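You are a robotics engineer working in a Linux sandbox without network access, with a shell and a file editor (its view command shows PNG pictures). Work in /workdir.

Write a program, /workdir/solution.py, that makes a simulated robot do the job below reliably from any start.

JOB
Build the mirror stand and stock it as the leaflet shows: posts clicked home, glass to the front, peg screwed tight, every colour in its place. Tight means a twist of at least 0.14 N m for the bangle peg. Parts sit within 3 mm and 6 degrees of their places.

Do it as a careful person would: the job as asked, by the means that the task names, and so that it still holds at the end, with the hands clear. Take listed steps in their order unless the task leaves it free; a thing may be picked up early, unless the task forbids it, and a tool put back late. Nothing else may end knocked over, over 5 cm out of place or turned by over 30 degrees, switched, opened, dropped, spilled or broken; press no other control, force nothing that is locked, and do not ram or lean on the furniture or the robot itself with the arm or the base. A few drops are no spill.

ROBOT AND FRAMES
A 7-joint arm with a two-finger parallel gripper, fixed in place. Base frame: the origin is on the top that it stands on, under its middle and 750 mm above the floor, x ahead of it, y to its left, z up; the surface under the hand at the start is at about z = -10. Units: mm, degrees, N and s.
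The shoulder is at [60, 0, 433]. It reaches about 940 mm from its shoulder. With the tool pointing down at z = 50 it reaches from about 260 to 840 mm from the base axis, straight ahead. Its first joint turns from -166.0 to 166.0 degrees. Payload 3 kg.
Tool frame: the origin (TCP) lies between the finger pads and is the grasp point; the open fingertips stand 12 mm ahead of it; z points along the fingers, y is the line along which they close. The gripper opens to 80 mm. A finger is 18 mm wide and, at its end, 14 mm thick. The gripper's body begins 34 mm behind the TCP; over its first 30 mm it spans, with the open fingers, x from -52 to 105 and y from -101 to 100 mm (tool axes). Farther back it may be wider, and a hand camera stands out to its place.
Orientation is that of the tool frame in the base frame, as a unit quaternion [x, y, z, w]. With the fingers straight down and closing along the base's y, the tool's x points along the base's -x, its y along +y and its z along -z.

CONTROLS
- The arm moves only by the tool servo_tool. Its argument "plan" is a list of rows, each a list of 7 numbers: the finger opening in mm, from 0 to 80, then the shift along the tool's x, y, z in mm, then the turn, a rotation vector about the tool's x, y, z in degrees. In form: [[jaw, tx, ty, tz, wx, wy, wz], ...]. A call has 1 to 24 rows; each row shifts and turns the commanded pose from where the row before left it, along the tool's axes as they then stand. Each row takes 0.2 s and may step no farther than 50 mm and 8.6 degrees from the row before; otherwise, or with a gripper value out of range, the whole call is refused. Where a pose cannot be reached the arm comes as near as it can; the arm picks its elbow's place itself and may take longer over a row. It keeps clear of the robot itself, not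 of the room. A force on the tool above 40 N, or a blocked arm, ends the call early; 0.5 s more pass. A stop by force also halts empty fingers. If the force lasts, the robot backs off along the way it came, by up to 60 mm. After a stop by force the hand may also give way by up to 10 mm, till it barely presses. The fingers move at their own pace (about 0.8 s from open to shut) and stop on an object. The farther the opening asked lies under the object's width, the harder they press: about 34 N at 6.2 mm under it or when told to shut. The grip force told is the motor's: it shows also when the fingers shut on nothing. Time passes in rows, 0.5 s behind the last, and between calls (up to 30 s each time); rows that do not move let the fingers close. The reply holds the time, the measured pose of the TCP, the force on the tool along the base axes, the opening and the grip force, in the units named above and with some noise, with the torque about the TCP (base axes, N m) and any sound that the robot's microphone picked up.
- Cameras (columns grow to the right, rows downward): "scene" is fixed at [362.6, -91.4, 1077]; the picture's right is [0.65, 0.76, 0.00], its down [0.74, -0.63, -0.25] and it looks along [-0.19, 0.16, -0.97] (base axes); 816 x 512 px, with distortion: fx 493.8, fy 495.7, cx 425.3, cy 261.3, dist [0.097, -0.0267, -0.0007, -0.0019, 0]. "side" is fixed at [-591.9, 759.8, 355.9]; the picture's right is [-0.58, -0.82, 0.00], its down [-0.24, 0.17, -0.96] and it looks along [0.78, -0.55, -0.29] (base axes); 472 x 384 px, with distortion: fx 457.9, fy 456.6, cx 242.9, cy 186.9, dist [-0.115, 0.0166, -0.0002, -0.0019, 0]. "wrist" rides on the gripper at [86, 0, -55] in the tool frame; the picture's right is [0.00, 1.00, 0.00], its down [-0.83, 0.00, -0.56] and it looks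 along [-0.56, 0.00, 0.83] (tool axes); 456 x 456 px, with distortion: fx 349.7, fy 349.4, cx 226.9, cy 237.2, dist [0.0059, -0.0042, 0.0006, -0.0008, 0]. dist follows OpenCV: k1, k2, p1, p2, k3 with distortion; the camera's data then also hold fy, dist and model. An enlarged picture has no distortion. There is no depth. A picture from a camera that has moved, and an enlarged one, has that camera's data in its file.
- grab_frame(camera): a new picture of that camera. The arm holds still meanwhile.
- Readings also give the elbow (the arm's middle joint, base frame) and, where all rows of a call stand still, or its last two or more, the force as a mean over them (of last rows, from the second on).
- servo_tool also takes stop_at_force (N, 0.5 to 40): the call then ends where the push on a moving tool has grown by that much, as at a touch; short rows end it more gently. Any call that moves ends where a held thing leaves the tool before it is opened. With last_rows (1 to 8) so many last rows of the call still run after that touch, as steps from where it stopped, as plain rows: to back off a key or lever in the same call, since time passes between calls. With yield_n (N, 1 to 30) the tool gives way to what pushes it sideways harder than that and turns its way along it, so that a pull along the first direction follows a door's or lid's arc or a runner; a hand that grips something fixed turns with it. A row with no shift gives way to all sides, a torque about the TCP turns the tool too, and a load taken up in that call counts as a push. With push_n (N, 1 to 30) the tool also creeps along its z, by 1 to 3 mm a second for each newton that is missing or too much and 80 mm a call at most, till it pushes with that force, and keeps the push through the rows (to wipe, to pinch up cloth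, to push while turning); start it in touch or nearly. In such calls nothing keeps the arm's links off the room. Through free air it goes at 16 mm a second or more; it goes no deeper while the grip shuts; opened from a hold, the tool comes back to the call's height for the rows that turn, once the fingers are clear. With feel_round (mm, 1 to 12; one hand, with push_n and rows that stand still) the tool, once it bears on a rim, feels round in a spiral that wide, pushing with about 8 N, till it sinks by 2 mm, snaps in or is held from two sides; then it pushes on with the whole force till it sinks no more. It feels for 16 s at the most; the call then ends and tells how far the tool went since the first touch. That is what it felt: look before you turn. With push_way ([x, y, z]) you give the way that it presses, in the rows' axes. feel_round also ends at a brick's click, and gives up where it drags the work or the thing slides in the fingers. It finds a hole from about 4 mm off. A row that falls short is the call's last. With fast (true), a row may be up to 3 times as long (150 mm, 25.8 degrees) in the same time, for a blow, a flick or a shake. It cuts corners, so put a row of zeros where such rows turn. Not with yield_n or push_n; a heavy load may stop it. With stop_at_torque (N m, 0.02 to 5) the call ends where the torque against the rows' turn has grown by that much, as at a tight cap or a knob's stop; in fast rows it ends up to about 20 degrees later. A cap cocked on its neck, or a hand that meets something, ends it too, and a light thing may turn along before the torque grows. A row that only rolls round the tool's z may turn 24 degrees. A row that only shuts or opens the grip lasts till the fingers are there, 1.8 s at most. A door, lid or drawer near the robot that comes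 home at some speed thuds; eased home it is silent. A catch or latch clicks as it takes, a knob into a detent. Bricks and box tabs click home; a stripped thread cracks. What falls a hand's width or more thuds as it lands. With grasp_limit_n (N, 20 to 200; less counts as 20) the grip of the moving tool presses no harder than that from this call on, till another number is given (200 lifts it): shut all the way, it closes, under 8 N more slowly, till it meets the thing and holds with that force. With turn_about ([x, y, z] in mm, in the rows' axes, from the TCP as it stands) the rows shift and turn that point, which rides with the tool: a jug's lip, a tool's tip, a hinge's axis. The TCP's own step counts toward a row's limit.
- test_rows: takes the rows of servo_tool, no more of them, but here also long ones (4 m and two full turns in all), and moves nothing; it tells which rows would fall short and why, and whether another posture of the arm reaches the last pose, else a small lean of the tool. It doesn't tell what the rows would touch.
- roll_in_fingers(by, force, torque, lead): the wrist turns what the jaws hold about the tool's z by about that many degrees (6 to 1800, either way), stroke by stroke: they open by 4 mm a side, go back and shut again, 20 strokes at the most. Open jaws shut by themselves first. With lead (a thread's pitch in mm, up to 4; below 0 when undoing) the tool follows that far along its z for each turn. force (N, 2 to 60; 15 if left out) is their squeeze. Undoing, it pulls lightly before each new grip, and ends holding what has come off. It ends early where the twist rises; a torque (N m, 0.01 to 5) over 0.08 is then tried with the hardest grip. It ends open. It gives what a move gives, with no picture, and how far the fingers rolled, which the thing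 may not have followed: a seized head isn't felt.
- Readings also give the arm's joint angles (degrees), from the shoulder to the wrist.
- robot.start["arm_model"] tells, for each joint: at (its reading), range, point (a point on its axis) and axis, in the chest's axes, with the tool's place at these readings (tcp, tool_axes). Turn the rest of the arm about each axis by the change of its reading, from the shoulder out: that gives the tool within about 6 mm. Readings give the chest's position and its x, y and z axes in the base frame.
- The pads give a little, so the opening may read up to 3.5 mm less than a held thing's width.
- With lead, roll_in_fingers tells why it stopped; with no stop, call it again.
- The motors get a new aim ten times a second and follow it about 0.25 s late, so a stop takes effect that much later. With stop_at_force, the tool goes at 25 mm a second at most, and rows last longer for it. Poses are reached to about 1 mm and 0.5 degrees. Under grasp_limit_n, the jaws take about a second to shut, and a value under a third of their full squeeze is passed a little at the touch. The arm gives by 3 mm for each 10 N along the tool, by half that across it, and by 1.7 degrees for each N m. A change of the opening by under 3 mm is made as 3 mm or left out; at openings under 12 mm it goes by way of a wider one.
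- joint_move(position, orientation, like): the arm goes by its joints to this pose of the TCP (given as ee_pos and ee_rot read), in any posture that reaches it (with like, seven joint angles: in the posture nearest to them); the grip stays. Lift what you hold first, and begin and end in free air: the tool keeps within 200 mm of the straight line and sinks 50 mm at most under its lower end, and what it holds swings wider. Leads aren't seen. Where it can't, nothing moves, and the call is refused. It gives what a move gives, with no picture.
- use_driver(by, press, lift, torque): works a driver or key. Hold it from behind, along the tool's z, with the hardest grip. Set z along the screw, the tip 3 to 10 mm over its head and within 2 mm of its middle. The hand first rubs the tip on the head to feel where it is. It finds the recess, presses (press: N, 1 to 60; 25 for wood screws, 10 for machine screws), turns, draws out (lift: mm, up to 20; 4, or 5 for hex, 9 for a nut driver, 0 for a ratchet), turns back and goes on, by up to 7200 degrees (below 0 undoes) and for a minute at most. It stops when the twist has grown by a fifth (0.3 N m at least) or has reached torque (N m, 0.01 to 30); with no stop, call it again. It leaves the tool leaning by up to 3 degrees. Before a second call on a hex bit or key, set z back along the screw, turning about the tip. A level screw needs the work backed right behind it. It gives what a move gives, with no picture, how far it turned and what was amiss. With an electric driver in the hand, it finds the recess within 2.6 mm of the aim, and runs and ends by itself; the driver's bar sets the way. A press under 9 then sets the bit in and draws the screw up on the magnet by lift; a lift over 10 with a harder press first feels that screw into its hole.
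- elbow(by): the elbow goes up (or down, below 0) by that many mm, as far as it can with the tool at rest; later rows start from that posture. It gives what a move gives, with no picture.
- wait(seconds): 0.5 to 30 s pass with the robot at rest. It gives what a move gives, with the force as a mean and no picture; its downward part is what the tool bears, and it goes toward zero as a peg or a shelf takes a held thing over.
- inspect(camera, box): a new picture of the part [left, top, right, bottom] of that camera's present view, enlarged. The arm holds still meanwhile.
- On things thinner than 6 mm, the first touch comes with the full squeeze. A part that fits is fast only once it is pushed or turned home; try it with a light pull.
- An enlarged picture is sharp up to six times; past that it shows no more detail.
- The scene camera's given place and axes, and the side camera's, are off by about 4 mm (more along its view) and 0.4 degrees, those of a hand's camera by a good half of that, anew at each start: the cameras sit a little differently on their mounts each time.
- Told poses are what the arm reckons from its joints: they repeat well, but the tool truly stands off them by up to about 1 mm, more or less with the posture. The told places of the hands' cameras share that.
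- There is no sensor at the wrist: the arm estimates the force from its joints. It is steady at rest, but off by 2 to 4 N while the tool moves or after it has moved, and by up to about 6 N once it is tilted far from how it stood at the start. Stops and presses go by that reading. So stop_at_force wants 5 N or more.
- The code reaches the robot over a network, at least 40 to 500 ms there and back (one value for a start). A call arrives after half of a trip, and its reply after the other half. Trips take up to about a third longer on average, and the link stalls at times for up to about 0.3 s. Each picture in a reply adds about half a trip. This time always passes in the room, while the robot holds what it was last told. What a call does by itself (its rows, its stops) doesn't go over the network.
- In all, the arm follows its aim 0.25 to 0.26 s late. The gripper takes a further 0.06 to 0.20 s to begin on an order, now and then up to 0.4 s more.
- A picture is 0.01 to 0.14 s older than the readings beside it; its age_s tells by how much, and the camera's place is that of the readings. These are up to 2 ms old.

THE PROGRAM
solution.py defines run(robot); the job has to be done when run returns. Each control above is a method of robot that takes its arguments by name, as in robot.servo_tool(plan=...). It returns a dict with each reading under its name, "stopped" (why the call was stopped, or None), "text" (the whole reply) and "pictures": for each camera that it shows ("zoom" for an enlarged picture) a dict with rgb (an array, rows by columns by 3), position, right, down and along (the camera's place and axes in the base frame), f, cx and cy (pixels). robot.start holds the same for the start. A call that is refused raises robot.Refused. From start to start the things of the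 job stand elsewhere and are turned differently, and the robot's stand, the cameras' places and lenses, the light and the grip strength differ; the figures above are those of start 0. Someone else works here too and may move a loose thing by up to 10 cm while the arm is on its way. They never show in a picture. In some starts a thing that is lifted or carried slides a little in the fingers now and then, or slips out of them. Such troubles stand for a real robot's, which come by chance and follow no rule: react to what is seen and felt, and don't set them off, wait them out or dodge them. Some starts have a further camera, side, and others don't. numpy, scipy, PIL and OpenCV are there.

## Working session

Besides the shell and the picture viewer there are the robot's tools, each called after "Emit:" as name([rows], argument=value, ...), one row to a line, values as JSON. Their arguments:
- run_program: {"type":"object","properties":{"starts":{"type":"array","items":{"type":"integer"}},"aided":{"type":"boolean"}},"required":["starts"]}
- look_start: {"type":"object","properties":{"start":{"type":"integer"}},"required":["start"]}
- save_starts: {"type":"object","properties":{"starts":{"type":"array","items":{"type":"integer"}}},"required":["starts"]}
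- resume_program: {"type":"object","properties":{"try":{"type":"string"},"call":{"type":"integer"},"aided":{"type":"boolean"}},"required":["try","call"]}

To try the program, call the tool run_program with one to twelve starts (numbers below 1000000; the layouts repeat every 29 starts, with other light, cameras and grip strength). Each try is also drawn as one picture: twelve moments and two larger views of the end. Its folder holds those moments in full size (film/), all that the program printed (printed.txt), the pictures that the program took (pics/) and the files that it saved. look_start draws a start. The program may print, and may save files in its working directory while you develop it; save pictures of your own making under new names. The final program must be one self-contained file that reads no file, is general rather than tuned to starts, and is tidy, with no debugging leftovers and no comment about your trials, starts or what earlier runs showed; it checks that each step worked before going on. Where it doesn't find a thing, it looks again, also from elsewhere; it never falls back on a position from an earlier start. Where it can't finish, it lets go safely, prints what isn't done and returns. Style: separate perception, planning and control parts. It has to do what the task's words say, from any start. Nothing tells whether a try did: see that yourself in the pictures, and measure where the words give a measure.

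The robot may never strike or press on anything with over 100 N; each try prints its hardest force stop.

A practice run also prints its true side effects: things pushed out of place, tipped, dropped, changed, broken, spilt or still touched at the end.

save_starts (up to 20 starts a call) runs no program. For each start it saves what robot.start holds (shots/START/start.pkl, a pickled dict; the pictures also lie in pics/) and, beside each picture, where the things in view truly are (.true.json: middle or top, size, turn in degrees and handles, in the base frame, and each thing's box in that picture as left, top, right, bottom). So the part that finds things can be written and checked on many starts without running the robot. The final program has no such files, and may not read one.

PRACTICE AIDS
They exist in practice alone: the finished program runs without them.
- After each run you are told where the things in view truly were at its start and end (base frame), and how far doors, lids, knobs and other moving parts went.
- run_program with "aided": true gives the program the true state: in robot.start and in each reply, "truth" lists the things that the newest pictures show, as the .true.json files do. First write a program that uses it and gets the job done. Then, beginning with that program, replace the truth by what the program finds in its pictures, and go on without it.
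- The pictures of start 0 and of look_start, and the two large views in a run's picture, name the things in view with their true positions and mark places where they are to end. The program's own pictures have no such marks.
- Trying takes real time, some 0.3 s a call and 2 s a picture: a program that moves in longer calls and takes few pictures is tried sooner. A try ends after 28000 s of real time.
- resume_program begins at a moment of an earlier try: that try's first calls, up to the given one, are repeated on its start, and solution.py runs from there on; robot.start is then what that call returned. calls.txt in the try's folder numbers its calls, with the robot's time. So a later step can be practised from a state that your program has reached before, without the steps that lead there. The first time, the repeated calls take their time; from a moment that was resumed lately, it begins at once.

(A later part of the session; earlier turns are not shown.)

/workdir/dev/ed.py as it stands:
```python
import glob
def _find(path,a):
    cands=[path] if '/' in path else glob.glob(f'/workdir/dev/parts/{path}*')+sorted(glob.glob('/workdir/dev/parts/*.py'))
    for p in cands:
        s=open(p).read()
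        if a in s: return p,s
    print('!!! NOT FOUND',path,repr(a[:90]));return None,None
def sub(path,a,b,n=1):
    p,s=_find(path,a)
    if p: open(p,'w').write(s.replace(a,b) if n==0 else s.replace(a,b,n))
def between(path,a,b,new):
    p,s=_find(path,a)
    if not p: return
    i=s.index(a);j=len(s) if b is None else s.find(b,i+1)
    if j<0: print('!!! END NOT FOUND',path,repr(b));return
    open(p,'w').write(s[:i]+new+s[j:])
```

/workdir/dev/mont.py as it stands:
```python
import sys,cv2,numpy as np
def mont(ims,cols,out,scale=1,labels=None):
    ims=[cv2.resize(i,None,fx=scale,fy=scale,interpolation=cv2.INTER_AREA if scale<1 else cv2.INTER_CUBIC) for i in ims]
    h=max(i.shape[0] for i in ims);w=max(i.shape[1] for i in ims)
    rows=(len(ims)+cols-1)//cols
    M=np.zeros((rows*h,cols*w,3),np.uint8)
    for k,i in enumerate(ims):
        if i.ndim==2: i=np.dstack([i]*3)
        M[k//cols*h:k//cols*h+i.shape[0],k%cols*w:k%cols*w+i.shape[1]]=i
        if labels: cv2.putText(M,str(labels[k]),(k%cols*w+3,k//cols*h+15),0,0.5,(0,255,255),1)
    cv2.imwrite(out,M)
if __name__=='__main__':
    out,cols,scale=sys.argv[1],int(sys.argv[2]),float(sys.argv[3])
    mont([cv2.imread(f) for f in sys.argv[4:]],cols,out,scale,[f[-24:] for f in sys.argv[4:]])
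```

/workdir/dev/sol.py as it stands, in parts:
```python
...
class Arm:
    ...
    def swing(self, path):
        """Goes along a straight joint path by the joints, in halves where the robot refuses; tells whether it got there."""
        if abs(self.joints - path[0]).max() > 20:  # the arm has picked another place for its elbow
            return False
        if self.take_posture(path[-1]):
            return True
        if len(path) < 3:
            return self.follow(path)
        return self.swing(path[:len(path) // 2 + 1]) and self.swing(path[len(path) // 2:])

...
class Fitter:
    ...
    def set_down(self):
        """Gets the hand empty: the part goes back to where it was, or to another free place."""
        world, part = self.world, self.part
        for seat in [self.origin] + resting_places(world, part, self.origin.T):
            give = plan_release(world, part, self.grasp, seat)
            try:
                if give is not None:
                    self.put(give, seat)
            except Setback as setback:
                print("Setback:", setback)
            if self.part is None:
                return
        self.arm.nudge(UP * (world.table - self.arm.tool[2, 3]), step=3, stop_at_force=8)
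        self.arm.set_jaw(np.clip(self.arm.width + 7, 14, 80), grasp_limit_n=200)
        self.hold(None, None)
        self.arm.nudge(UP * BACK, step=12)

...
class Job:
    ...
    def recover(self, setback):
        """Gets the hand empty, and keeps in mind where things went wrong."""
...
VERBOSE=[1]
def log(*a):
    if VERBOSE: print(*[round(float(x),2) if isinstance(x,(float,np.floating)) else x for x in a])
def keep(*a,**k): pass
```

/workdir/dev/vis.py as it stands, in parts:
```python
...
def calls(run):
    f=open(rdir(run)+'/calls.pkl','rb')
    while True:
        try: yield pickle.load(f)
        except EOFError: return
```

```bash
cd /workdir/dev; python3 - <<'EOF'
from vis import *
for run,a,b in (('48.204',51,64),('48.188',75,90)):
  for n,c,k,r in calls(run):
    if a<=n<=b:
        print(n,c,len(k.get('plan',[])),np.array(k.get('like',[])).round(),r.get('ee_pos'),np.array(r.get('joint angles',[])).round(),{x:str(y)[:150] for x,y in r.items() if x not in ('clock','ee_pos','ee_rot','force','mean force','torque','grip_width','grip_force','joint angles','elbow','truth','chest position','chest axes','stopped','taken')})
EOF
```

```text
51 inspect 0 [] None [] {'1.00 times; it has an f, cx and cy of its own': ''}
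52 joint_move 0 [ 93.  -6.  -1. 146.   1.  60. -38.] [47.8, 375.8, 292.0] [ 94.  -6.  -2. 146.   1.  60. -38.] {}
53 joint_move 0 [ 77.  -4.   2. 152.   3.  51. -79.] [117.8, 340.8, 246.9] [ 78.  -4.   2. 152.   3.  51. -80.] {}
54 joint_move 0 [  62.   -3.    6.  159.    4.   43. -121.] [173.9, 287.8, 207.5] [  72.   -2.   -5.  159.    3.   43. -120.] {}
55 joint_move 0 [  47.   -1.    9.  166.    5.   35. -162.] [207.9, 224.1, 175.9] [  66.   -1.  -11.  166.    4.   35. -162.] {}
56 joint_move 0 [  41.   -0.   11.  168.    6.   32. -177.] [214.8, 199.7, 166.2] [  64.   -0.  -13.  168.    5.   32. -177.] {}
57 joint_move 0 [  41.   -0.   11.  168.    6.   32. -177.] [214.5, 199.7, 165.9] [  64.   -0.  -13.  168.    5.   32. -177.] {}
58 joint_move 0 [  41.   -0.   11.  168.    6.   32. -177.] [214.5, 199.7, 165.9] [  64.   -0.  -13.  168.    5.   32. -177.] {}
59 joint_move 0 [  41.   -0.   11.  168.    6.   32. -177.] [214.5, 199.7, 165.9] [  64.   -0.  -13.  168.    5.   32. -177.] {}
60 servo_tool 3 [] [214.5, 199.7, 165.9] [  64.   -0.  -13.  168.    5.   32. -177.] {"joints allow a turn about the tool's z of": '[290.0, -30.0]'}
61 test_rows 24 [] None [] {'every row is in reach': ''}
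62 servo_tool 24 [] [224.0, 208.7, 188.8] [ 62.   3. -11. 157.   5.  53. -33.] {"joints allow a turn about the tool's z of": '[150.0, -170.0]'}
63 servo_tool 9 [] [225.5, 210.4, 71.9] [ 63.  29. -10. 149.  16.  41.  -7.] {"joints allow a turn about the tool's z of": '[160.0, -260.0]'}
64 servo_tool 3 [] [225.4, 210.4, 71.9] [ 63.  29. -10. 149.  16.  41.  -7.] {"joints allow a turn about the tool's z of": '[160.0, -260.0]'}
75 joint_move 0 [  48.    6.   31.  147.   18.   25. -120.] [135.9, 452.1, 235.7] [  48.    6.   31.  147.   18.   25. -120.] {}
76 joint_move 0 [  39.   -9.   64.  165.   25.   21. -103.] [19.8, 342.8, 210.7] [  40.   -9.   62.  165.   24.   20. -102.] {}
77 joint_move 0 [ 39.  -7.  70. 166.  22.  17. -95.] [-15.4, 329.4, 198.9] [ 41.  -6.  68. 166.  21.  17. -94.] {}
78 joint_move 0 [ 40.  -4.  70. 167.  14.  15. -86.] [-33.4, 323.3, 191.8] [ 38.  -4.  73. 167.  15.  15. -87.] {}
79 servo_tool 1 [] [-44.1, 319.8, 189.4] [ 67.  -1.  42. 167.   4.  14. -77.] {"joints allow a turn about the tool's z of": '[190.0, -130.0]'}
80 joint_move 0 [ 65. -11.  43. 167.  20.  22. -93.] [-14.1, 329.1, 221.3] [ 65. -11.  43. 167.  20.  22. -93.] {}
81 joint_move 0 [  65.  -17.   38.  166.   22.   29. -100.] [12.4, 337.9, 249.7] [ 66. -17.  38. 166.  21.  29. -99.] {}
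82 joint_move 0 [  39.   -9.   64.  165.   25.   21. -103.] [20.0, 343.0, 211.4] [  41.   -9.   62.  165.   23.   20. -102.] {}
83 joint_move 0 [ 39.  -7.  70. 166.  22.  17. -95.] [-15.9, 329.5, 198.1] [ 40.  -6.  68. 167.  20.  17. -93.] {}
84 joint_move 0 [ 40.  -4.  70. 167.  14.  15. -86.] [-34.0, 323.4, 192.0] [ 38.  -4.  72. 167.  15.  15. -87.] {}
85 servo_tool 1 [] [-43.4, 319.4, 189.3] [ 59.  -1.  50. 167.   5.  14. -78.] {"joints allow a turn about the tool's z of": '[190.0, -130.0]'}
86 servo_tool 1 [] [-44.3, 319.4, 188.3] [ 59.  -1.  50. 167.   4.  13. -77.] {'out of reach, approached as far as the arm can': "row 1 (row 1: the arm would meet the robot's body; short by 5.0 mm and 0.0 degrees)", "joints allow a turn about the tool's z of": '[0.0, -130.0]'}
87 servo_tool 1 [] [-44.3, 319.4, 188.3] [ 59.  -1.  50. 167.   4.  13. -77.] {'out of reach, approached as far as the arm can': "row 1 (row 1: the arm would meet the robot's body; short by 13.0 mm and 0.0 degrees)", "joints allow a turn about the tool's z of": '[0.0, -130.0]'}
88 servo_tool 3 [] [-44.3, 319.4, 188.3] [ 59.  -1.  50. 167.   4.  13. -77.] {"joints allow a turn about the tool's z of": '[0.0, -130.0]'}
89 test_rows 12 [] None [] {'every row is in reach': ''}
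90 servo_tool 20 [] [482.0, 336.0, 311.3] [ 34.   8.   6. 128.  -7.  45. -76.] {"joints allow a turn about the tool's z of": '[200.0, -130.0]'}
```

```bash
cd /workdir/dev && python3 - <<'EOF'
from ed import *
sub('60','if abs(self.joints - path[0]).max() > 20:  # the arm has picked another place for its elbow','if abs(self.joints - path[0])[3:].max() > 20:  # the arm has picked another posture for itself')
sub('70','''            except Setback as setback:
                print("Setback:", setback)
                self.recover(setback)
        return False''','''            except (Setback, ValueError) as setback:
                print("Setback:", setback)
                with contextlib.suppress(Setback):
                    self.recover(setback)
        return False''')
EOF
cat > build.py <<'EOF'
import glob,sys,ast
src=''.join(open(f).read() for f in sorted(glob.glob('/workdir/dev/parts/*.py')))
open('/workdir/dev/sol.py','w').write(src+'\nnp.set_printoptions(precision=2,suppress=True,linewidth=200)\nVERBOSE=[1]\ndef log(*a):\n    if VERBOSE: print(*[round(float(x),2) if isinstance(x,(float,np.floating)) else x for x in a])\ndef keep(*a,**k): pass\n')
def stripped(src):
    drop=set()
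    for n in ast.walk(ast.parse(src)):
        if isinstance(n,ast.Expr) and isinstance(n.value,ast.Call) and getattr(n.value.func,'id','') in ('log','keep','mark'): drop|=set(range(n.lineno,n.end_lineno+1))
    out=''.join(l for k,l in enumerate(src.splitlines(True),1) if k not in drop);ast.parse(out);return out
open('/workdir/dev/final.py','w').write(stripped(src))
if len(sys.argv)>1:
    open('/workdir/solution.py','w').write(stripped(src) if sys.argv[1]=='final' else src+'\n\n'+''.join(open('/workdir/dev/'+a).read() for a in sys.argv[1:]))
EOF
python3 build.py dev.py; wc -l final.py; awk 'length>120' final.py | wc -l; awk 'length>125' final.py | wc -l; head -30 final.py
cat > unused.py <<'EOF'
import ast,re,collections
s=open('/workdir/dev/final.py').read();t=ast.parse(s)
c=collections.Counter()
for n in ast.walk(t):
    if isinstance(n,ast.Name) and isinstance(n.ctx,ast.Load): c[n.id]+=1
    if isinstance(n,ast.Attribute) and isinstance(n.ctx,ast.Load): c[n.attr]+=1
for n in ast.walk(t):
    if isinstance(n,(ast.FunctionDef,ast.ClassDef)) and not c[n.name] and not n.name.startswith('__'): print('def',n.name)
    if isinstance(n,ast.Attribute) and isinstance(n.ctx,ast.Store) and not c[n.attr]: print('attr',n.attr)
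    if isinstance(n,ast.Name) and isinstance(n.ctx,ast.Store) and not c[n.id] and n.id!='_': print('name',n.id)
    if isinstance(n,(ast.Import,ast.ImportFrom)):
        for a in n.names:
            if not c[(a.asname or a.name)]: print('import',a.name)
    if isinstance(n,ast.FunctionDef):
        st={x.id for x in ast.walk(n) if isinstance(x,ast.Name) and isinstance(x.ctx,ast.Store)}|{a.arg for a in n.args.args};ld={x.id for x in ast.walk(n) if isinstance(x,ast.Name) and isinstance(x.ctx,ast.Load)}
        if st-ld-{'_','self'}: print('local',n.name,st-ld-{'_','self'})
EOF
python3 unused.py
```

```text
2944 final.py
43
12
"""Builds the mirror stand and stocks it in the order of its leaflet.

The parts of this file: geometry helpers, the kit's shapes, perception (edge and
colour fits of those shapes), planning (kinematics, clearances, grasps), control
(moves and fits) and the job.  Lengths are in mm, angles in degrees, and poses
are 4 x 4 matrices in the robot's base frame.
"""
import contextlib
import copy
import functools
import itertools

import cv2
import numpy as np
from scipy import ndimage, optimize, sparse
from scipy.sparse.csgraph import dijkstra
from scipy.spatial.transform import Rotation

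# ============================================================== geometry helpers

UP = np.array([0.0, 0.0, 1.0])


def first(items):
    return items[0]


def pose(x=0.0, y=0.0, z=0.0, yaw=0.0):
    c, s = np.cos(np.radians(yaw)), np.sin(np.radians(yaw))
    return np.array([[c, -s, 0, x], [s, c, 0, y], [0, 0, 1, z], [0, 0, 0, 1.0]])
local plan_hand {'moving'}
def run
def on_level
local sink {'stopped'}
```

```bash
cd /workdir/dev; awk 'length>120 {print NR": "$0}' final.py
```

```text
157:         """On the way from each point to an eye, the share after which the last box is left behind (0 if there is none)."""
385:         spans += [(s * x, s * (x - 4.5), -y + 4, y - 4, 0, TRAY_RIM), (-x + 4, x - 4, s * y, s * (y - 4.5), 0, TRAY_RIM)]
424:     shape.boxes = Boxes.spans((-68, 68, 9.8, 18, 0, 28), (-68, 68, -18, -9.8, 0, 28), *[(*x, -18, 18, 0, 28) for x in walls])
437:     shape = Shape.turned(profile, drums, 2.5, soft=(1, 4)).painted((0, 0, 109), {71: OWN, 89: "gold", np.inf: "bristle"})
468:     shape = Shape.turned([(10.5, 0), (13.8, 3.1), (13.9, 29), (8, 35.7), (7, 66)], [(14, 0, 33), (7.5, 33, 66)], 2.5, (1,))
490: ROOM = Boxes.spans((-1500, 1500, -1500, 500, -100, 0), (-1500, 1500, 370, 500, 0, 1500))  # table and wall behind the board
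539:     return grasps([(0, 0, 111, 0)], ALL_ROUND, (0, 60), width) + grasps([(0, 0, 111, 0)], ALL_ROUND, (90,), width, 0, 6) + askew
579:             + grasps([(0, 0, z, 8 - z / 30) for z in np.linspace(17, 133, 7)], QUARTERS, (26, 35, 50, *FLAT, 145, 154), 22, 0, 6.5),
611:                 for grasp in grasps([(0, 0, z, -z / 30) for z in (10, 20, 35)], ALL_ROUND, (lean,), 13, depth=lean / 10 - 2)])
712:         for T, half in (*self.tops, *((raised(p.T, p.kind.height), p.kind.shape.edges.points[:, :2].max(0)) for p in blocks)):
772:         fixed = [(p.kind.shape, SEATS[p.name].T) for p in self.parts.values() if p.placed and p.kind in (POST, RACK, HOLDER)]
787:         loose = [p for p in self.parts.values() if p.T is not None and not p.placed and not (p.kind.stand and p.T[2, 2] > 0.9)]
892:             self._likenesses[name] = (np.nan_to_num(lit, nan=1.0) / (1 + (norm(off) / (1.4 * width)) ** 6)).astype(np.float32)
926:         self.groups = np.array([abs(rows[:, 3:6]).argmax(1), thirds[:, np.ptp(shape.edges.points, axis=0).argmax()]], int)
932:         self.weight = self.length / np.sqrt(1 + (tangent @ tangent.T) ** 8 @ self.length / 6)  # rare directions count more
1338:     level = raised(shifted(level, (apply(T, middle) - apply(level, middle)) * (1, 1, 0)), world.floor(apply(T, [middle]))[0])
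1343:     return max(((score * ramp(box_clearance(shape.boxes, T, fixtures)[0], -16, -4), T) for score, T in options), key=first)
1375:     """A part's pose as the views show it near where it was: None if it is gone, the old one if they do not show the place."""
1496:     """The least gap of the arm's links to the obstacles; gaps within the robot, which it minds itself, count fourfold."""
1606:                 extra += costs[k] + 3 * abs(at[:, 2, 1]) + [g.cost / 2 + world.mistrust(T) for g, T in zip(group[k], at)]
1625:             trial = np.max([least] + [np.where(arm_clearance(q, obstacles) > 5, posture_cost(q), np.inf) for q in qs], 0)
1670:         return [Seat(T, part.kind.stand, part.kind.stand - 18) for T in world.stands(part) if norm(taken - T[:3, 3]).min() > 15]
1762:         found = [(lengths[k - 1] + 10 * n, path[:k + 1]) for k in (4, 6, 8, 11, 14, 18) if reached[k] and gap[k] > ROOMY]
1822:         attitude = pose(yaw=t * spin) @ blend(A, pose(yaw=-spin) @ B, t) if upright else arm_frames(start + t * (goal - start))[0, 7]
1838:         remote = (apply(inv(world.board), places)[:, 1] > 45) | ~world.over_table(places) | STAND.hide(places, -1e5 * UP)
1841:                         + 3 * (box_clearance(hand + load, tools, haunts) < 12) + np.minimum(posture_cost(joints), 9) / 6)
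1899:         return np.array([box_clearance(moving, tools, fixed) for moving, fixed in pairs] + [arm_clearance(path, obstacles)])
1977:         cost[k] += 5 * blinds.hide(points, cameras[k, :3, 3]).mean() + abs(q[k] - now).max() / 150 + world.mistrust(tools[k])
2050:     """Finds a slide its station: a tray is gripped by an empty stand, all else is pushed.  Tells whether there is one."""
2052:     for tray, stands, width, z in ((world.parts_tray, POST_STANDS, 30, 16), (world.stock_tray, BRUSH_STANDS.values(), 22, 24)):
2082:     """Pushes near the ends of a low part's long sides and, but for brushes, at their middle; it may lever round a corner."""
2127:                 helps = any(slides_freely(world, wish) for wish in wishes) and any(freeing_slides(world, part, gives, []))
2139:     rests = [rest for rest in rests if norm(apply(rest.T, kind.middle) - away_from) > 190 and rest.T[2, 3] < world.table + 20]
2294:         """Goes along a straight joint path by the joints, in halves where the robot refuses; tells whether it got there."""
2482:         stops = apply(world.board, [(0, 0, 0), (330, 60, 0), (500, -150, 0), (0, -220, 0), (-500, -150, 0), (-330, 60, 0)])
2593:         """Brings the empty fingers to a pose, trying to either side where they land on a rim; tells whether they got there."""
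2600:             blocked = arm.move(goal @ pose(aside), step=3, stop_at_force=9) and apart(arm.tool, goal)[0] > 2 + abs(aside)
2629:         self.hold(part, Grasp(take.grasp.T @ twist([miss[0, 3], 0, miss[2, 3], 0, rotvec(miss)[1], 0]), take.grasp.width))
2645:         """Carries the held part over a seat and looks at both; gives the station and the tool's goal as they then are."""
2673:         """Brings the held part into its seat, trying round the aim where it lands on the rim; tells whether it went in."""
2690:         self.arm.nudge(-UP * (7 + 0.35 * force), step=0.8, stop_at_force=max(5.0, force - max(0, self.arm.force[2] - 2)))
2786:             self.world.slide(slide.T, slide.motion(norm((arm.tool - station.tool)[:3, 3] - slide.play) / norm(slide.by)))
2816:         """Turns the peg stroke by stroke; tells whether the twist, as it falls away when the fingers open, got enough."""
```

Emit:
run_program(starts=[205,206,207,208,209,210,211,213,214,215,216,218], aided=true)

```text
start 205: the program ran to its end; ended at 3542 s after 1639 calls; force stops 0; side effects: none; picture: runs/049_start205/film.png
truly, at the start (base frame, mm): mirror middle [367.0, 296.0, 63.0], turned -100.0 degrees; top rail middle [184.0, 327.0, 15.0], turned -100.0 degrees; bangle middle [370.0, -423.0, 9.0], turned -91.0 degrees; lipstick rack middle [195.0, -325.0, 15.0], turned -91.0 degrees; brush holder middle [215.0, -435.0, 23.0], turned -91.0 degrees; red lipstick middle [256.0, -356.0, 37.0], turned -91.0 degrees; pink lipstick middle [258.0, -266.0, 37.0], turned -91.0 degrees; orange lipstick middle [293.0, -435.0, 37.0], turned 150.0 degrees; purple lipstick middle [244.0, -310.0, 37.0], turned -169.0 degrees; teal nail polish middle [327.0, -273.0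, 34.0], turned -41.0 degrees; yellow nail polish middle [316.0, -342.0, 34.0], turned -91.0 degrees; black powder brush middle [408.0, -245.0, 12.0], turned 75.0 degrees; white blusher brush middle [382.0, -338.0, 62.0], turned -91.0 degrees; grooved post middle [278.0, 372.0, 75.0], turned -100.0 degrees; grooved post middle [268.0, 313.0, 75.0], turned -100.0 degrees; bangle peg middle [250.0, 259.0, 21.0], turned -66.0 degrees
truly, at the end (base frame, mm): mirror middle [396.0, -20.0, 79.0], turned -91.0 degrees; top rail middle [396.0, -20.0, 148.0], turned 89.0 degrees; bangle middle [315.0, -144.0, 25.0], turned 99.0 degrees; lipstick rack middle [306.0, 13.0, 19.0], turned 89.0 degrees; brush holder middle [321.0, 117.0, 27.0], turned 89.0 degrees; red lipstick middle [307.0, 63.0, 45.0], turned 0.0 degrees; pink lipstick middle [307.0, 30.0, 45.0], turned 179.0 degrees; orange lipstick middle [306.0, -4.0, 45.0], turned 89.0 degrees; purple lipstick middle [305.0, -36.0, 45.0], turned 89.0 degrees; teal nail polish middle [293.0, -80.0, 38.0], turned -6.0 degrees; yellow nail polish middle [341.0, -81.0, 38.0], turned -149.0 degrees; black powder brush middle [425.0, 121.0, 21.0], turned 133.0 degrees; white blusher brush middle [301.0, 117.0, 70.0], turned 31.0 degrees; grooved post middle [397.0, 68.0, 79.0], turned -91.0 degrees; grooved post middle [395.0, -108.0, 79.0], turned 89.0 degrees; bangle peg middle [315.0, -144.0, 43.0], turned -19.0 degrees
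                                                                                                                                                                                                                                                                                                                                                                                                                                                                                                                                                                                                                                                                                                                                                                                                                                                                                                                                                                                                                                                                                                                                                                                                                                                                                                                                                                                                                                                                                                                                                                                                                                                                                                                                                                                                                                                                                                                                                                                                                                                                                                                                                                                                                                                                                                                                                                                                                                                                                                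                                                               
open: ['black powder brush'] 3262 s

start 206: the program ran to its end; ended at 1059 s after 693 calls; force stops 0; side effects: none; picture: runs/049_start206/film.png
truly, at the start (base frame, mm): mirror middle [49.0, 493.0, 65.0], turned -42.0 degrees; top rail middle [-74.0, 355.0, 17.0], turned -42.0 degrees; bangle middle [549.0, 6.0, 11.0], turned -144.0 degrees; lipstick rack middle [364.0, -59.0, 17.0], turned 135.0 degrees; brush holder middle [289.0, -138.0, 20.0], turned 67.0 degrees; red lipstick middle [450.0, -47.0, 39.0], turned 58.0 degrees; pink lipstick middle [368.0, 13.0, 39.0], turned -46.0 degrees; orange lipstick middle [498.0, -49.0, 39.0], turned -46.0 degrees; purple lipstick middle [441.0, 4.0, 39.0], turned 94.0 degrees; teal nail polish middle [422.0, 44.0, 36.0], turned -46.0 degrees; yellow nail polish middle [521.0, -85.0, 36.0], turned 46.0 degrees; black powder brush middle [468.0, 89.0, 65.0], turned -46.0 degrees; white blusher brush middle [507.0, 50.0, 65.0], turned -46.0 degrees; grooved post middle [-62.0, 458.0, 77.0], turned -42.0 degrees; grooved post middle [-17.0, 418.0, 77.0], turned -42.0 degrees; bangle peg middle [35.0, 372.0, 29.0], turned 138.0 degrees
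truly, at the end (base frame, mm): mirror middle [313.0, 273.0, 81.0], turned -46.0 degrees; top rail middle [314.0, 273.0, 150.0], turned 134.0 degrees; bangle middle [344.0, 127.0, 27.0], turned 155.0 degrees; lipstick rack middle [227.0, 233.0, 21.0], turned 134.0 degrees; brush holder middle [165.0, 316.0, 30.0], turned 134.0 degrees; red lipstick middle [193.0, 268.0, 47.0], turned 44.0 degrees; pink lipstick middle [216.0, 244.0, 47.0], turned -46.0 degrees; orange lipstick middle [239.0, 220.0, 47.0], turned -46.0 degrees; purple lipstick middle [261.0, 197.0, 47.0], turned -46.0 degrees; teal nail polish middle [283.0, 157.0, 40.0], turned 28.0 degrees; yellow nail polish middle [317.0, 189.0, 40.0], turned -44.0 degrees; black powder brush middle [180.0, 329.0, 73.0], turned 102.0 degrees; white blusher brush middle [151.0, 302.0, 73.0], turned 60.0 degrees; grooved post middle [253.0, 336.0, 81.0], turned -46.0 degrees; grooved post middle [375.0, 209.0, 81.0], turned -46.0 degrees; bangle peg middle [344.0, 127.0, 45.0], turned 80.0 degrees
                                                                                                                                                                                                                                                                                                                                                                                                                                                                                                                                                                                                                                                                                                                                                                                                                                                                                                                                                                                                                                                                                                                                                                                                                                                                                                                                                                                   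                                                                                                                                                                                                                                                                                                                                                                                                                                                                                                                                                                                                                                                                                                                                                                                                                                                                                                                                                                                                                                                                                                                                                                                                
open: [] 1223 s

start 207: the program ran to its end; ended at 1412 s after 811 calls; force stops 0; side effects: none; picture: runs/049_start207/film.png
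truly, at the start (base frame, mm): mirror middle [342.0, 309.0, 66.0], turned -87.0 degrees; top rail middle [157.0, 300.0, 18.0], turned -87.0 degrees; bangle middle [402.0, -405.0, 12.0], turned -84.0 degrees; lipstick rack middle [105.0, -292.0, 12.0], turned -71.0 degrees; brush holder middle [241.0, -423.0, 27.0], turned -150.0 degrees; red lipstick middle [300.0, -423.0, 40.0], turned 48.0 degrees; pink lipstick middle [272.0, -263.0, 40.0], turned -84.0 degrees; orange lipstick middle [335.0, -392.0, 40.0], turned -84.0 degrees; purple lipstick middle [267.0, -313.0, 40.0], turned -19.0 degrees; teal nail polish middle [333.0, -271.0, 37.0], turned -84.0 degrees; yellow nail polish middle [339.0, -331.0, 37.0], turned -84.0 degrees; black powder brush middle [446.0, -221.0, 9.0], turned -164.0 degrees; white blusher brush middle [403.0, -320.0, 66.0], turned -84.0 degrees; grooved post middle [239.0, 364.0, 78.0], turned -87.0 degrees; grooved post middle [242.0, 304.0, 78.0], turned -87.0 degrees; bangle peg middle [245.0, 234.0, 30.0], turned 93.0 degrees
truly, at the end (base frame, mm): mirror middle [382.0, -33.0, 82.0], turned -92.0 degrees; top rail middle [382.0, -34.0, 151.0], turned 88.0 degrees; bangle middle [299.0, -157.0, 28.0], turned -131.0 degrees; lipstick rack middle [293.0, 1.0, 22.0], turned 88.0 degrees; brush holder middle [309.0, 104.0, 31.0], turned 88.0 degrees; red lipstick middle [295.0, 51.0, 48.0], turned -2.0 degrees; pink lipstick middle [293.0, 18.0, 48.0], turned 178.0 degrees; orange lipstick middle [292.0, -15.0, 48.0], turned -92.0 degrees; purple lipstick middle [291.0, -48.0, 48.0], turned -2.0 degrees; teal nail polish middle [278.0, -92.0, 41.0], turned -25.0 degrees; yellow nail polish middle [325.0, -94.0, 41.0], turned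 -147.0 degrees; black powder brush middle [329.0, 104.0, 74.0], turned -6.0 degrees; white blusher brush middle [289.0, 105.0, 74.0], turned 42.0 degrees; grooved post middle [385.0, 54.0, 82.0], turned -92.0 degrees; grooved post middle [379.0, -121.0, 82.0], turned -92.0 degrees; bangle peg middle [298.0, -156.0, 46.0], turned -26.0 degrees
                                                                                                                                                                                                                                                                                                                                                                                                                                                                                                                                                                                                                                                                                                                                                                                                                                                                                                                                                                                                                                                                                                                                                                                                                                                                                                                                                                                                                                                                                                                                                                                                                                                                                                                                                                                                                                                                                                                                                                                                                                                                                                                                      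                                                                                                                                                                                                                                                                                                                                                                                                                                             
open: [] 1603 s

start 208: the program ran to its end; ended at 1429 s after 965 calls; force stops 0; side effects: none; picture: runs/049_start208/film.png
truly, at the start (base frame, mm): mirror middle [558.0, 94.0, 60.0], turned -126.0 degrees; top rail middle [408.0, 202.0, 12.0], turned -126.0 degrees; bangle middle [60.0, -491.0, 6.0], turned -139.0 degrees; lipstick rack middle [18.0, -294.0, 12.0], turned -139.0 degrees; brush holder middle [-45.0, -395.0, 20.0], turned -125.0 degrees; red lipstick middle [40.0, -437.0, 34.0], turned 25.0 degrees; pink lipstick middle [28.0, -374.0, 34.0], turned -74.0 degrees; orange lipstick middle [7.0, -450.0, 34.0], turned 131.0 degrees; purple lipstick middle [69.0, -332.0, 34.0], turned -139.0 degrees; teal nail polish middle [131.0, -358.0, 31.0], turned -139.0 degrees; yellow nail polish middle [85.0, -397.0, 31.0], turned -139.0 degrees; black powder brush middle [182.0, -428.0, 11.0], turned 134.0 degrees; white blusher brush middle [131.0, -443.0, 59.0], turned -139.0 degrees; grooved post middle [512.0, 201.0, 72.0], turned -126.0 degrees; grooved post middle [477.0, 152.0, 72.0], turned -126.0 degrees; bangle peg middle [447.0, 91.0, 18.0], turned -8.0 degrees
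truly, at the end (base frame, mm): mirror middle [354.0, -202.0, 76.0], turned -133.0 degrees; top rail middle [353.0, -202.0, 145.0], turned -133.0 degrees; bangle middle [211.0, -241.0, 22.0], turned -65.0 degrees; lipstick rack middle [308.0, -118.0, 16.0], turned -133.0 degrees; brush holder middle [389.0, -51.0, 24.0], turned -132.0 degrees; red lipstick middle [342.0, -81.0, 42.0], turned 137.0 degrees; pink lipstick middle [319.0, -106.0, 42.0], turned -133.0 degrees; orange lipstick middle [297.0, -131.0, 42.0], turned 47.0 degrees; purple lipstick middle [275.0, -154.0, 42.0], turned -133.0 degrees; teal nail polish middle [236.0, -178.0, 35.0], turned -148.0 degrees; yellow nail polish middle [271.0, -211.0, 35.0], turned 177.0 degrees; black powder brush middle [403.0, -64.0, 67.0], turned -67.0 degrees; white blusher brush middle [374.0, -38.0, 67.0], turned 18.0 degrees; grooved post middle [413.0, -138.0, 76.0], turned -133.0 degrees; grooved post middle [294.0, -267.0, 76.0], turned -132.0 degrees; bangle peg middle [210.0, -240.0, 40.0], turned -10.0 degrees
                                                                                                                                                                                                                                                                                                                                                                                                                                                                                                                                                                                                                                                                                                                                                                                                                                                                                                                                                                                                                                                                                                                                                                                                                                                                                                                                                            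                                                                                                                                                                                                                                                                                                                                                                                                                                                                                                                                                                                                                                                                                                                                                                                                                                                                                                                                                                                                                                                                                                                                                                                                                       
open: [] 1549 s

start 209: the program ran to its end; ended at 1109 s after 629 calls; force stops 0; side effects: none; picture: runs/049_start209/film.png
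truly, at the start (base frame, mm): mirror middle [794.0, 307.0, 59.0], turned -136.0 degrees; top rail middle [512.0, 406.0, -3.0], turned -58.0 degrees; bangle middle [318.0, -197.0, 5.0], turned -137.0 degrees; lipstick rack middle [269.0, -3.0, 11.0], turned -137.0 degrees; brush holder middle [202.0, -93.0, 19.0], turned -137.0 degrees; red lipstick middle [288.0, -69.0, 33.0], turned -137.0 degrees; pink lipstick middle [355.0, -8.0, 33.0], turned -137.0 degrees; orange lipstick middle [252.0, -141.0, 33.0], turned 170.0 degrees; purple lipstick middle [322.0, -38.0, 33.0], turned -137.0 degrees; teal nail polish middle [384.0, -62.0, 30.0], turned -137.0 degrees; yellow nail polish middle [332.0, -83.0, 30.0], turned 38.0 degrees; black powder brush middle [442.0, -292.0, 2.0], turned -92.0 degrees; white blusher brush middle [388.0, -147.0, 58.0], turned -137.0 degrees; grooved post middle [768.0, 421.0, 71.0], turned -136.0 degrees; grooved post middle [725.0, 379.0, 71.0], turned -136.0 degrees; bangle peg middle [675.0, 330.0, 23.0], turned 44.0 degrees
truly, at the end (base frame, mm): mirror middle [581.0, 92.0, 75.0], turned -132.0 degrees; top rail middle [580.0, 92.0, 144.0], turned 47.0 degrees; bangle middle [437.0, 54.0, 21.0], turned -120.0 degrees; lipstick rack middle [535.0, 176.0, 15.0], turned -133.0 degrees; brush holder middle [614.0, 243.0, 23.0], turned 48.0 degrees; red lipstick middle [569.0, 212.0, 41.0], turned -43.0 degrees; pink lipstick middle [547.0, 188.0, 41.0], turned -42.0 degrees; orange lipstick middle [524.0, 164.0, 41.0], turned 137.0 degrees; purple lipstick middle [502.0, 139.0, 41.0], turned -42.0 degrees; teal nail polish middle [463.0, 115.0, 34.0], turned 150.0 degrees; yellow nail polish middle [498.0, 82.0, 34.0],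 turned -168.0 degrees; black powder brush middle [629.0, 229.0, 66.0], turned 163.0 degrees; white blusher brush middle [599.0, 256.0, 66.0], turned -177.0 degrees; grooved post middle [640.0, 156.0, 75.0], turned -132.0 degrees; grooved post middle [521.0, 26.0, 75.0], turned -133.0 degrees; bangle peg middle [437.0, 53.0, 39.0], turned -57.0 degrees
                                                                                                                                                                                                                                                                                                                                                                                                                                                                                                                                                                                                                                                                                                                                                                                                                                                                                                                                                                                                                                                                                                                                                                                                                                                                                                                                                                                                                                                                                                                                                                                                                                                                                                                                                                                                                                                                                                                                                                                                                                                                                                                             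                                                                                                                                                                                                                                                                                                                                                                                                                                                      
open: [] 1273 s

start 210: the program ran to its end; ended at 1453 s after 932 calls; force stops 0; side effects: none; picture: runs/049_start210/film.png
truly, at the start (base frame, mm): mirror middle [73.0, 483.0, 61.0], turned -45.0 degrees; top rail middle [-56.0, 211.0, 6.0], turned 43.0 degrees; bangle middle [584.0, -60.0, 7.0], turned -52.0 degrees; lipstick rack middle [390.0, -80.0, 13.0], turned 137.0 degrees; brush holder middle [471.0, -167.0, 22.0], turned -52.0 degrees; red lipstick middle [454.0, -80.0, 35.0], turned -52.0 degrees; pink lipstick middle [399.0, -9.0, 35.0], turned -52.0 degrees; orange lipstick middle [476.0, 147.0, 29.0], turned -119.0 degrees; purple lipstick middle [426.0, -44.0, 35.0], turned -52.0 degrees; teal nail polish middle [533.0, -114.0, 32.0], turned -100.0 degrees; yellow nail polish middle [512.0, -22.0, 32.0], turned -111.0 degrees; black powder brush middle [634.0, 143.0, 5.0], turned 167.0 degrees; white blusher brush middle [540.0, 13.0, 61.0], turned -52.0 degrees; grooved post middle [-40.0, 454.0, 73.0], turned -45.0 degrees; grooved post middle [3.0, 412.0, 73.0], turned -45.0 degrees; bangle peg middle [52.0, 363.0, 25.0], turned 135.0 degrees
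truly, at the end (base frame, mm): mirror middle [316.0, 265.0, 77.0], turned -46.0 degrees; top rail middle [316.0, 265.0, 146.0], turned -46.0 degrees; bangle middle [345.0, 119.0, 23.0], turned -113.0 degrees; lipstick rack middle [229.0, 226.0, 17.0], turned 134.0 degrees; brush holder middle [167.0, 309.0, 26.0], turned 134.0 degrees; red lipstick middle [195.0, 262.0, 43.0], turned 44.0 degrees; pink lipstick middle [217.0, 238.0, 43.0], turned -136.0 degrees; orange lipstick middle [240.0, 214.0, 43.0], turned -46.0 degrees; purple lipstick middle [263.0, 190.0, 43.0], turned -46.0 degrees; teal nail polish middle [285.0, 149.0, 36.0], turned -135.0 degrees; yellow nail polish middle [320.0, 182.0, 36.0], turned -115.0 degrees; black powder brush middle [182.0, 323.0, 69.0], turned 55.0 degrees; white blusher brush middle [153.0, 296.0, 69.0], turned 134.0 degrees; grooved post middle [377.0, 201.0, 77.0], turned -47.0 degrees; grooved post middle [256.0, 329.0, 77.0], turned -46.0 degrees; bangle peg middle [345.0, 119.0, 41.0], turned 131.0 degrees
                                                                                                                                                                                                                                                                                                                                                                                                                                                                                                                                                                                                                                                                                                                                                                                                                                                                                                                                                                                                                                                                                                                                                                                                                                                                                                                                                                             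                                                                                                                                                                                                                                                                                                                                                                                                                                                                                                                                                                                                                                                                                                                                                                                                                                                                                                                                                                                                                                                                                                                                                                                                      
open: [] 1792 s

start 211: the program ran to its end; ended at 1390 s after 744 calls; force stops 0; side effects: none; picture: runs/049_start211/film.png
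truly, at the start (base frame, mm): mirror middle [335.0, 342.0, 61.0], turned -94.0 degrees; top rail middle [151.0, 357.0, 13.0], turned -94.0 degrees; bangle middle [352.0, -373.0, 7.0], turned 86.0 degrees; lipstick rack middle [226.0, -307.0, 13.0], turned -86.0 degrees; brush holder middle [104.0, -355.0, 16.0], turned 141.0 degrees; red lipstick middle [420.0, -422.0, 35.0], turned 82.0 degrees; pink lipstick middle [308.0, -298.0, 35.0], turned 32.0 degrees; orange lipstick middle [280.0, -421.0, 35.0], turned -146.0 degrees; purple lipstick middle [423.0, -348.0, 35.0], turned -4.0 degrees; teal nail polish middle [344.0, -253.0, 32.0], turned -86.0 degrees; yellow nail polish middle [349.0, -313.0, 32.0], turned -86.0 degrees; black powder brush middle [409.0, -248.0, 61.0], turned -86.0 degrees; white blusher brush middle [413.0, -303.0, 61.0], turned -86.0 degrees; grooved post middle [240.0, 410.0, 73.0], turned -94.0 degrees; grooved post middle [235.0, 350.0, 73.0], turned -94.0 degrees; bangle peg middle [245.0, 269.0, 19.0], turned -113.0 degrees
truly, at the end (base frame, mm): mirror middle [403.0, -1.0, 77.0], turned -87.0 degrees; top rail middle [403.0, -3.0, 146.0], turned 93.0 degrees; bangle middle [329.0, -130.0, 23.0], turned -32.0 degrees; lipstick rack middle [312.0, 26.0, 17.0], turned -87.0 degrees; brush holder middle [321.0, 129.0, 26.0], turned -87.0 degrees; red lipstick middle [310.0, 76.0, 43.0], turned 3.0 degrees; pink lipstick middle [311.0, 43.0, 43.0], turned 3.0 degrees; orange lipstick middle [313.0, 10.0, 43.0], turned -87.0 degrees; purple lipstick middle [314.0, -24.0, 43.0], turned 93.0 degrees; teal nail polish middle [304.0, -68.0, 36.0], turned -23.0 degrees; yellow nail polish middle [351.0, -66.0, 36.0], turned -142.0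 degrees; black powder brush middle [341.0, 130.0, 69.0], turned -42.0 degrees; white blusher brush middle [300.0, 128.0, 69.0], turned 33.0 degrees; grooved post middle [400.0, 86.0, 77.0], turned -87.0 degrees; grooved post middle [408.0, -90.0, 77.0], turned -88.0 degrees; bangle peg middle [330.0, -131.0, 41.0], turned -118.0 degrees
                                                                                                                                                                                                                                                                                                                                                                                                                                                                                                                                                                                                                                                                                                                                                                                                                                                                                                                                                                                                                                                                                                                                                                                                                                                                                                                                                                                                                                                                                                                                                                                                                                                                                                                                                                                                                                                                                                                                                                                                                                                                                                                                            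                                                                                                                                                                                                                                                                                                                                                                                                                                       
open: [] 1452 s

start 213: the program ran to its end; ended at 1091 s after 696 calls; force stops 0; side effects: none; picture: runs/049_start213/film.png
truly, at the start (base frame, mm): mirror middle [23.0, 469.0, 63.0], turned -42.0 degrees; top rail middle [-100.0, 331.0, 15.0], turned -42.0 degrees; bangle middle [570.0, -28.0, 9.0], turned -44.0 degrees; lipstick rack middle [262.0, -117.0, 9.0], turned 131.0 degrees; brush holder middle [357.0, -216.0, 17.0], turned 72.0 degrees; red lipstick middle [538.0, -90.0, 37.0], turned -57.0 degrees; pink lipstick middle [472.0, -126.0, 37.0], turned 23.0 degrees; orange lipstick middle [510.0, -61.0, 37.0], turned -44.0 degrees; purple lipstick middle [483.0, -36.0, 37.0], turned -75.0 degrees; teal nail polish middle [491.0, 96.0, 34.0], turned -174.0 degrees; yellow nail polish middle [434.0, 19.0, 34.0], turned 49.0 degrees; black powder brush middle [613.0, 97.0, 6.0], turned -111.0 degrees; white blusher brush middle [515.0, 38.0, 62.0], turned -44.0 degrees; grooved post middle [-88.0, 434.0, 75.0], turned -42.0 degrees; grooved post middle [-44.0, 394.0, 75.0], turned -42.0 degrees; bangle peg middle [9.0, 348.0, 27.0], turned 138.0 degrees
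truly, at the end (base frame, mm): mirror middle [309.0, 249.0, 79.0], turned -44.0 degrees; top rail middle [309.0, 250.0, 148.0], turned 136.0 degrees; bangle middle [345.0, 106.0, 25.0], turned -110.0 degrees; lipstick rack middle [224.0, 206.0, 19.0], turned 137.0 degrees; brush holder middle [159.0, 287.0, 27.0], turned -44.0 degrees; red lipstick middle [188.0, 241.0, 45.0], turned 46.0 degrees; pink lipstick middle [212.0, 217.0, 45.0], turned 47.0 degrees; orange lipstick middle [236.0, 195.0, 45.0], turned -133.0 degrees; purple lipstick middle [260.0, 172.0, 45.0], turned -133.0 degrees; teal nail polish middle [283.0, 133.0, 38.0], turned -175.0 degrees; yellow nail polish middle [316.0, 167.0, 38.0], turned 38.0 degrees; black powder brush middle [173.0, 302.0, 70.0], turned 50.0 degrees; white blusher brush middle [145.0, 272.0, 70.0], turned -62.0 degrees; grooved post middle [246.0, 310.0, 79.0], turned -43.0 degrees; grooved post middle [373.0, 189.0, 79.0], turned -43.0 degrees; bangle peg middle [345.0, 105.0, 43.0], turned 60.0 degrees
                                                                                                                                                                                                                                                                                                                                                                                                                                                                                                                                                                                                                                                                                                                                                                                                                                                                                                                                                                                                                                                                                                                                                                                                                                                                                                                                                                                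                                                                                                                                                                                                                                                                                                                                                                                                                                                                                                                                                                                                                                                                                                                                                                                                                                                                                                                                                                                                                                                                                                                                                                                                   
open: [] 1276 s

start 214: the program ran to its end; ended at 1193 s after 635 calls; force stops 0; side effects: none; picture: runs/049_start214/film.png
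truly, at the start (base frame, mm): mirror middle [-14.0, 588.0, 61.0], turned -28.0 degrees; top rail middle [-102.0, 425.0, 13.0], turned -28.0 degrees; bangle middle [503.0, 44.0, 7.0], turned -47.0 degrees; lipstick rack middle [309.0, -8.0, 13.0], turned -47.0 degrees; brush holder middle [400.0, -73.0, 21.0], turned -47.0 degrees; red lipstick middle [385.0, -5.0, 35.0], turned 157.0 degrees; pink lipstick middle [313.0, 78.0, 35.0], turned -47.0 degrees; orange lipstick middle [442.0, 14.0, 35.0], turned -47.0 degrees; purple lipstick middle [344.0, 45.0, 35.0], turned -47.0 degrees; teal nail polish middle [385.0, 146.0, 32.0], turned 125.0 degrees; yellow nail polish middle [421.0, 54.0, 32.0], turned 176.0 degrees; black powder brush middle [530.0, 237.0, 4.0], turned 48.0 degrees; white blusher brush middle [452.0, 113.0, 60.0], turned -47.0 degrees; grooved post middle [-115.0, 529.0, 73.0], turned -28.0 degrees; grooved post middle [-62.0, 500.0, 73.0], turned -28.0 degrees; bangle peg middle [0.0, 467.0, 25.0], turned 152.0 degrees
truly, at the end (base frame, mm): mirror middle [263.0, 339.0, 77.0], turned -47.0 degrees; top rail middle [263.0, 339.0, 146.0], turned 133.0 degrees; bangle middle [290.0, 192.0, 23.0], turned -34.0 degrees; lipstick rack middle [175.0, 300.0, 17.0], turned 133.0 degrees; brush holder middle [116.0, 385.0, 25.0], turned 133.0 degrees; red lipstick middle [141.0, 337.0, 43.0], turned 43.0 degrees; pink lipstick middle [164.0, 312.0, 43.0], turned 43.0 degrees; orange lipstick middle [187.0, 288.0, 43.0], turned -137.0 degrees; purple lipstick middle [209.0, 264.0, 43.0], turned -47.0 degrees; teal nail polish middle [230.0, 224.0, 36.0], turned -174.0 degrees; yellow nail polish middle [265.0, 256.0, 36.0], turned 130.0 degrees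; black powder brush middle [130.0, 398.0, 68.0], turned 76.0 degrees; white blusher brush middle [101.0, 371.0, 68.0], turned 148.0 degrees; grooved post middle [323.0, 274.0, 77.0], turned -47.0 degrees; grooved post middle [204.0, 403.0, 77.0], turned -47.0 degrees; bangle peg middle [290.0, 192.0, 41.0], turned -160.0 degrees
                                                                                                                                                                                                                                                                                                                                                                                                                                                                                                                                                                                                                                                                                                                                                                                                                                                                                                                                                                                                                                                                                                                                                                                                                                                                                                                                                                                                                                                                                                                                                                                                                                                                                                                                                                                                                                                                                                                                                                                                                                                                                                                                                    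                                                                                                                                                                                                                                                                                                                                                                                                                               
open: [] 1273 s

start 215: the program ran to its end; ended at 1303 s after 694 calls; force stops 0; side effects: none; picture: runs/049_start215/film.png
truly, at the start (base frame, mm): mirror middle [550.0, 66.0, 59.0], turned -125.0 degrees; top rail middle [398.0, 172.0, 11.0], turned -125.0 degrees; bangle middle [89.0, -472.0, 5.0], turned 56.0 degrees; lipstick rack middle [-1.0, -297.0, 11.0], turned -130.0 degrees; brush holder middle [-55.0, -396.0, 19.0], turned -130.0 degrees; red lipstick middle [27.0, -360.0, 33.0], turned -130.0 degrees; pink lipstick middle [85.0, -291.0, 33.0], turned -130.0 degrees; orange lipstick middle [114.0, -544.0, 27.0], turned 43.0 degrees; purple lipstick middle [56.0, -326.0, 33.0], turned -130.0 degrees; teal nail polish middle [-3.0, -456.0, 30.0], turned -138.0 degrees; yellow nail polish middle [58.0, -391.0, 30.0], turned 53.0 degrees; black powder brush middle [213.0, -451.0, 2.0], turned -23.0 degrees; white blusher brush middle [136.0, -425.0, 58.0], turned -130.0 degrees; grooved post middle [502.0, 173.0, 71.0], turned -125.0 degrees; grooved post middle [468.0, 123.0, 71.0], turned -125.0 degrees; bangle peg middle [405.0, 61.0, 17.0], turned -57.0 degrees
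truly, at the end (base frame, mm): mirror middle [337.0, -210.0, 75.0], turned -131.0 degrees; top rail middle [337.0, -210.0, 144.0], turned -131.0 degrees; bangle middle [194.0, -253.0, 21.0], turned 0.0 degrees; lipstick rack middle [289.0, -127.0, 15.0], turned -131.0 degrees; brush holder middle [367.0, -58.0, 23.0], turned 50.0 degrees; red lipstick middle [322.0, -90.0, 41.0], turned -41.0 degrees; pink lipstick middle [300.0, -115.0, 41.0], turned -41.0 degrees; orange lipstick middle [278.0, -140.0, 41.0], turned 49.0 degrees; purple lipstick middle [257.0, -165.0, 41.0], turned 139.0 degrees; teal nail polish middle [219.0, -191.0, 34.0], turned -164.0 degrees; yellow nail polish middle [255.0, -222.0, 34.0], turned 29.0 degrees; black powder brush middle [382.0, -71.0, 66.0], turned -81.0 degrees; white blusher brush middle [351.0, -45.0, 66.0], turned 19.0 degrees; grooved post middle [394.0, -144.0, 75.0], turned -131.0 degrees; grooved post middle [280.0, -277.0, 75.0], turned -131.0 degrees; bangle peg middle [195.0, -253.0, 39.0], turned -108.0 degrees
                                                                                                                                                                                                                                                                                                                                                                                                                                                                                                                                                                                                                                                                                                                                                                                                                                                                                                                                                                                                                                                                                                                                                                                                                                                                                                                                                                  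                                                                                                                                                                                                                                                                                                                                                                                                                                                                                                                                                                                                                                                                                                                                                                                                                                                                                                                                                                                                                                                                                                                                                                                                                 
open: [] 1355 s

start 216: the program ran to its end; ended at 1345 s after 882 calls; force stops 1, the hardest at 40 N; side effects: none; picture: runs/049_start216/film.png
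truly, at the start (base frame, mm): mirror middle [364.0, 2.0, 61.0], turned -85.0 degrees; top rail middle [179.0, -13.0, 13.0], turned -85.0 degrees; bangle middle [347.0, -703.0, 7.0], turned -91.0 degrees; lipstick rack middle [33.0, -511.0, 7.0], turned 51.0 degrees; brush holder middle [58.0, -708.0, 15.0], turned -145.0 degrees; red lipstick middle [234.0, -635.0, 35.0], turned -91.0 degrees; pink lipstick middle [236.0, -545.0, 35.0], turned -91.0 degrees; orange lipstick middle [260.0, -694.0, 35.0], turned 54.0 degrees; purple lipstick middle [235.0, -590.0, 35.0], turned -91.0 degrees; teal nail polish middle [296.0, -562.0, 32.0], turned -91.0 degrees; yellow nail polish middle [295.0, -622.0, 32.0], turned -91.0 degrees; black powder brush middle [361.0, -563.0, 60.0], turned -91.0 degrees; white blusher brush middle [360.0, -618.0, 60.0], turned -91.0 degrees; grooved post middle [259.0, 54.0, 73.0], turned -85.0 degrees; grooved post middle [264.0, -6.0, 73.0], turned -85.0 degrees; bangle peg middle [270.0, -76.0, 25.0], turned 95.0 degrees
truly, at the end (base frame, mm): mirror middle [351.0, -322.0, 77.0], turned -92.0 degrees; top rail middle [351.0, -322.0, 146.0], turned 88.0 degrees; bangle middle [268.0, -445.0, 23.0], turned -78.0 degrees; lipstick rack middle [262.0, -288.0, 17.0], turned 89.0 degrees; brush holder middle [278.0, -186.0, 25.0], turned -92.0 degrees; red lipstick middle [263.0, -238.0, 43.0], turned -1.0 degrees; pink lipstick middle [262.0, -272.0, 43.0], turned -91.0 degrees; orange lipstick middle [261.0, -305.0, 43.0], turned -1.0 degrees; purple lipstick middle [260.0, -338.0, 43.0], turned -91.0 degrees; teal nail polish middle [247.0, -381.0, 36.0], turned -20.0 degrees; yellow nail polish middle [294.0, -383.0, 36.0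], turned -91.0 degrees; black powder brush middle [297.0, -186.0, 68.0], turned 165.0 degrees; white blusher brush middle [258.0, -186.0, 68.0], turned 98.0 degrees; grooved post middle [349.0, -410.0, 77.0], turned -92.0 degrees; grooved post middle [353.0, -234.0, 77.0], turned 89.0 degrees; bangle peg middle [268.0, -445.0, 41.0], turned -131.0 degrees
                                                                                                                                                                                                                                                                                                                                                                                                                                                                                                                                                                                                                                                                                                                                                                                                                                                                                                                                                                                                                                                                                                                                                                                                                                                                                                                                                                                                                                                                                                                                                                                                                                                                                                                                                                                                                                                                                                                                                                                                                                                                                                                         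                                                                                                                                                                                                                                                                                                                                                                                                                                                          
open: [] 1588 s

start 218: the program ran to its end; ended at 1178 s after 675 calls; force stops 0; side effects: none; picture: runs/049_start218/film.png
truly, at the start (base frame, mm): mirror middle [381.0, 216.0, 59.0], turned -94.0 degrees; top rail middle [196.0, 230.0, 11.0], turned -94.0 degrees; bangle middle [320.0, -523.0, 5.0], turned -43.0 degrees; lipstick rack middle [51.0, -303.0, 5.0], turned 70.0 degrees; brush holder middle [210.0, -520.0, 20.0], turned -91.0 degrees; red lipstick middle [236.0, -442.0, 33.0], turned 98.0 degrees; pink lipstick middle [231.0, -344.0, 33.0], turned -126.0 degrees; orange lipstick middle [414.0, -571.0, 27.0], turned -163.0 degrees; purple lipstick middle [273.0, -361.0, 33.0], turned -57.0 degrees; teal nail polish middle [313.0, -368.0, 30.0], turned -92.0 degrees; yellow nail polish middle [312.0, -428.0, 30.0], turned -91.0 degrees; black powder brush middle [374.0, -338.0, 9.0], turned -37.0 degrees; white blusher brush middle [377.0, -424.0, 59.0], turned -91.0 degrees; grooved post middle [285.0, 284.0, 71.0], turned -94.0 degrees; grooved post middle [281.0, 224.0, 71.0], turned -94.0 degrees; bangle peg middle [276.0, 154.0, 23.0], turned 86.0 degrees
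truly, at the end (base frame, mm): mirror middle [392.0, -137.0, 75.0], turned -99.0 degrees; top rail middle [391.0, -136.0, 144.0], turned 81.0 degrees; bangle middle [292.0, -246.0, 21.0], turned -97.0 degrees; lipstick rack middle [307.0, -90.0, 15.0], turned 81.0 degrees; brush holder middle [337.0, 9.0, 24.0], turned 81.0 degrees; red lipstick middle [315.0, -41.0, 41.0], turned 171.0 degrees; pink lipstick middle [310.0, -74.0, 41.0], turned -99.0 degrees; orange lipstick middle [305.0, -107.0, 41.0], turned 81.0 degrees; purple lipstick middle [299.0, -139.0, 41.0], turned -9.0 degrees; teal nail polish middle [280.0, -181.0, 34.0], turned -160.0 degrees; yellow nail polish middle [327.0, -189.0, 34.0], turned -129.0 degrees; black powder brush middle [358.0, 6.0, 67.0], turned -50.0 degrees; white blusher brush middle [318.0, 12.0, 67.0], turned -116.0 degrees; grooved post middle [378.0, -223.0, 75.0], turned -99.0 degrees; grooved post middle [406.0, -49.0, 75.0], turned -99.0 degrees; bangle peg middle [293.0, -247.0, 39.0], turned -85.0 degrees
                                                                                                                                                                                                                                                                                                                                                                                                                                                                                                                                                                                                                                                                                                                                                                                                                                                                                                                                                                                                                                                                                                                                                                                                                                                                                                                                                                             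                                                                                                                                                                                                                                                                                                                                                                                                                                                                                                                                                                                                                                                                                                                                                                                                                                                                                                                                                                                                                                                                                                                                                                                                      
open: [] 1310 s
```

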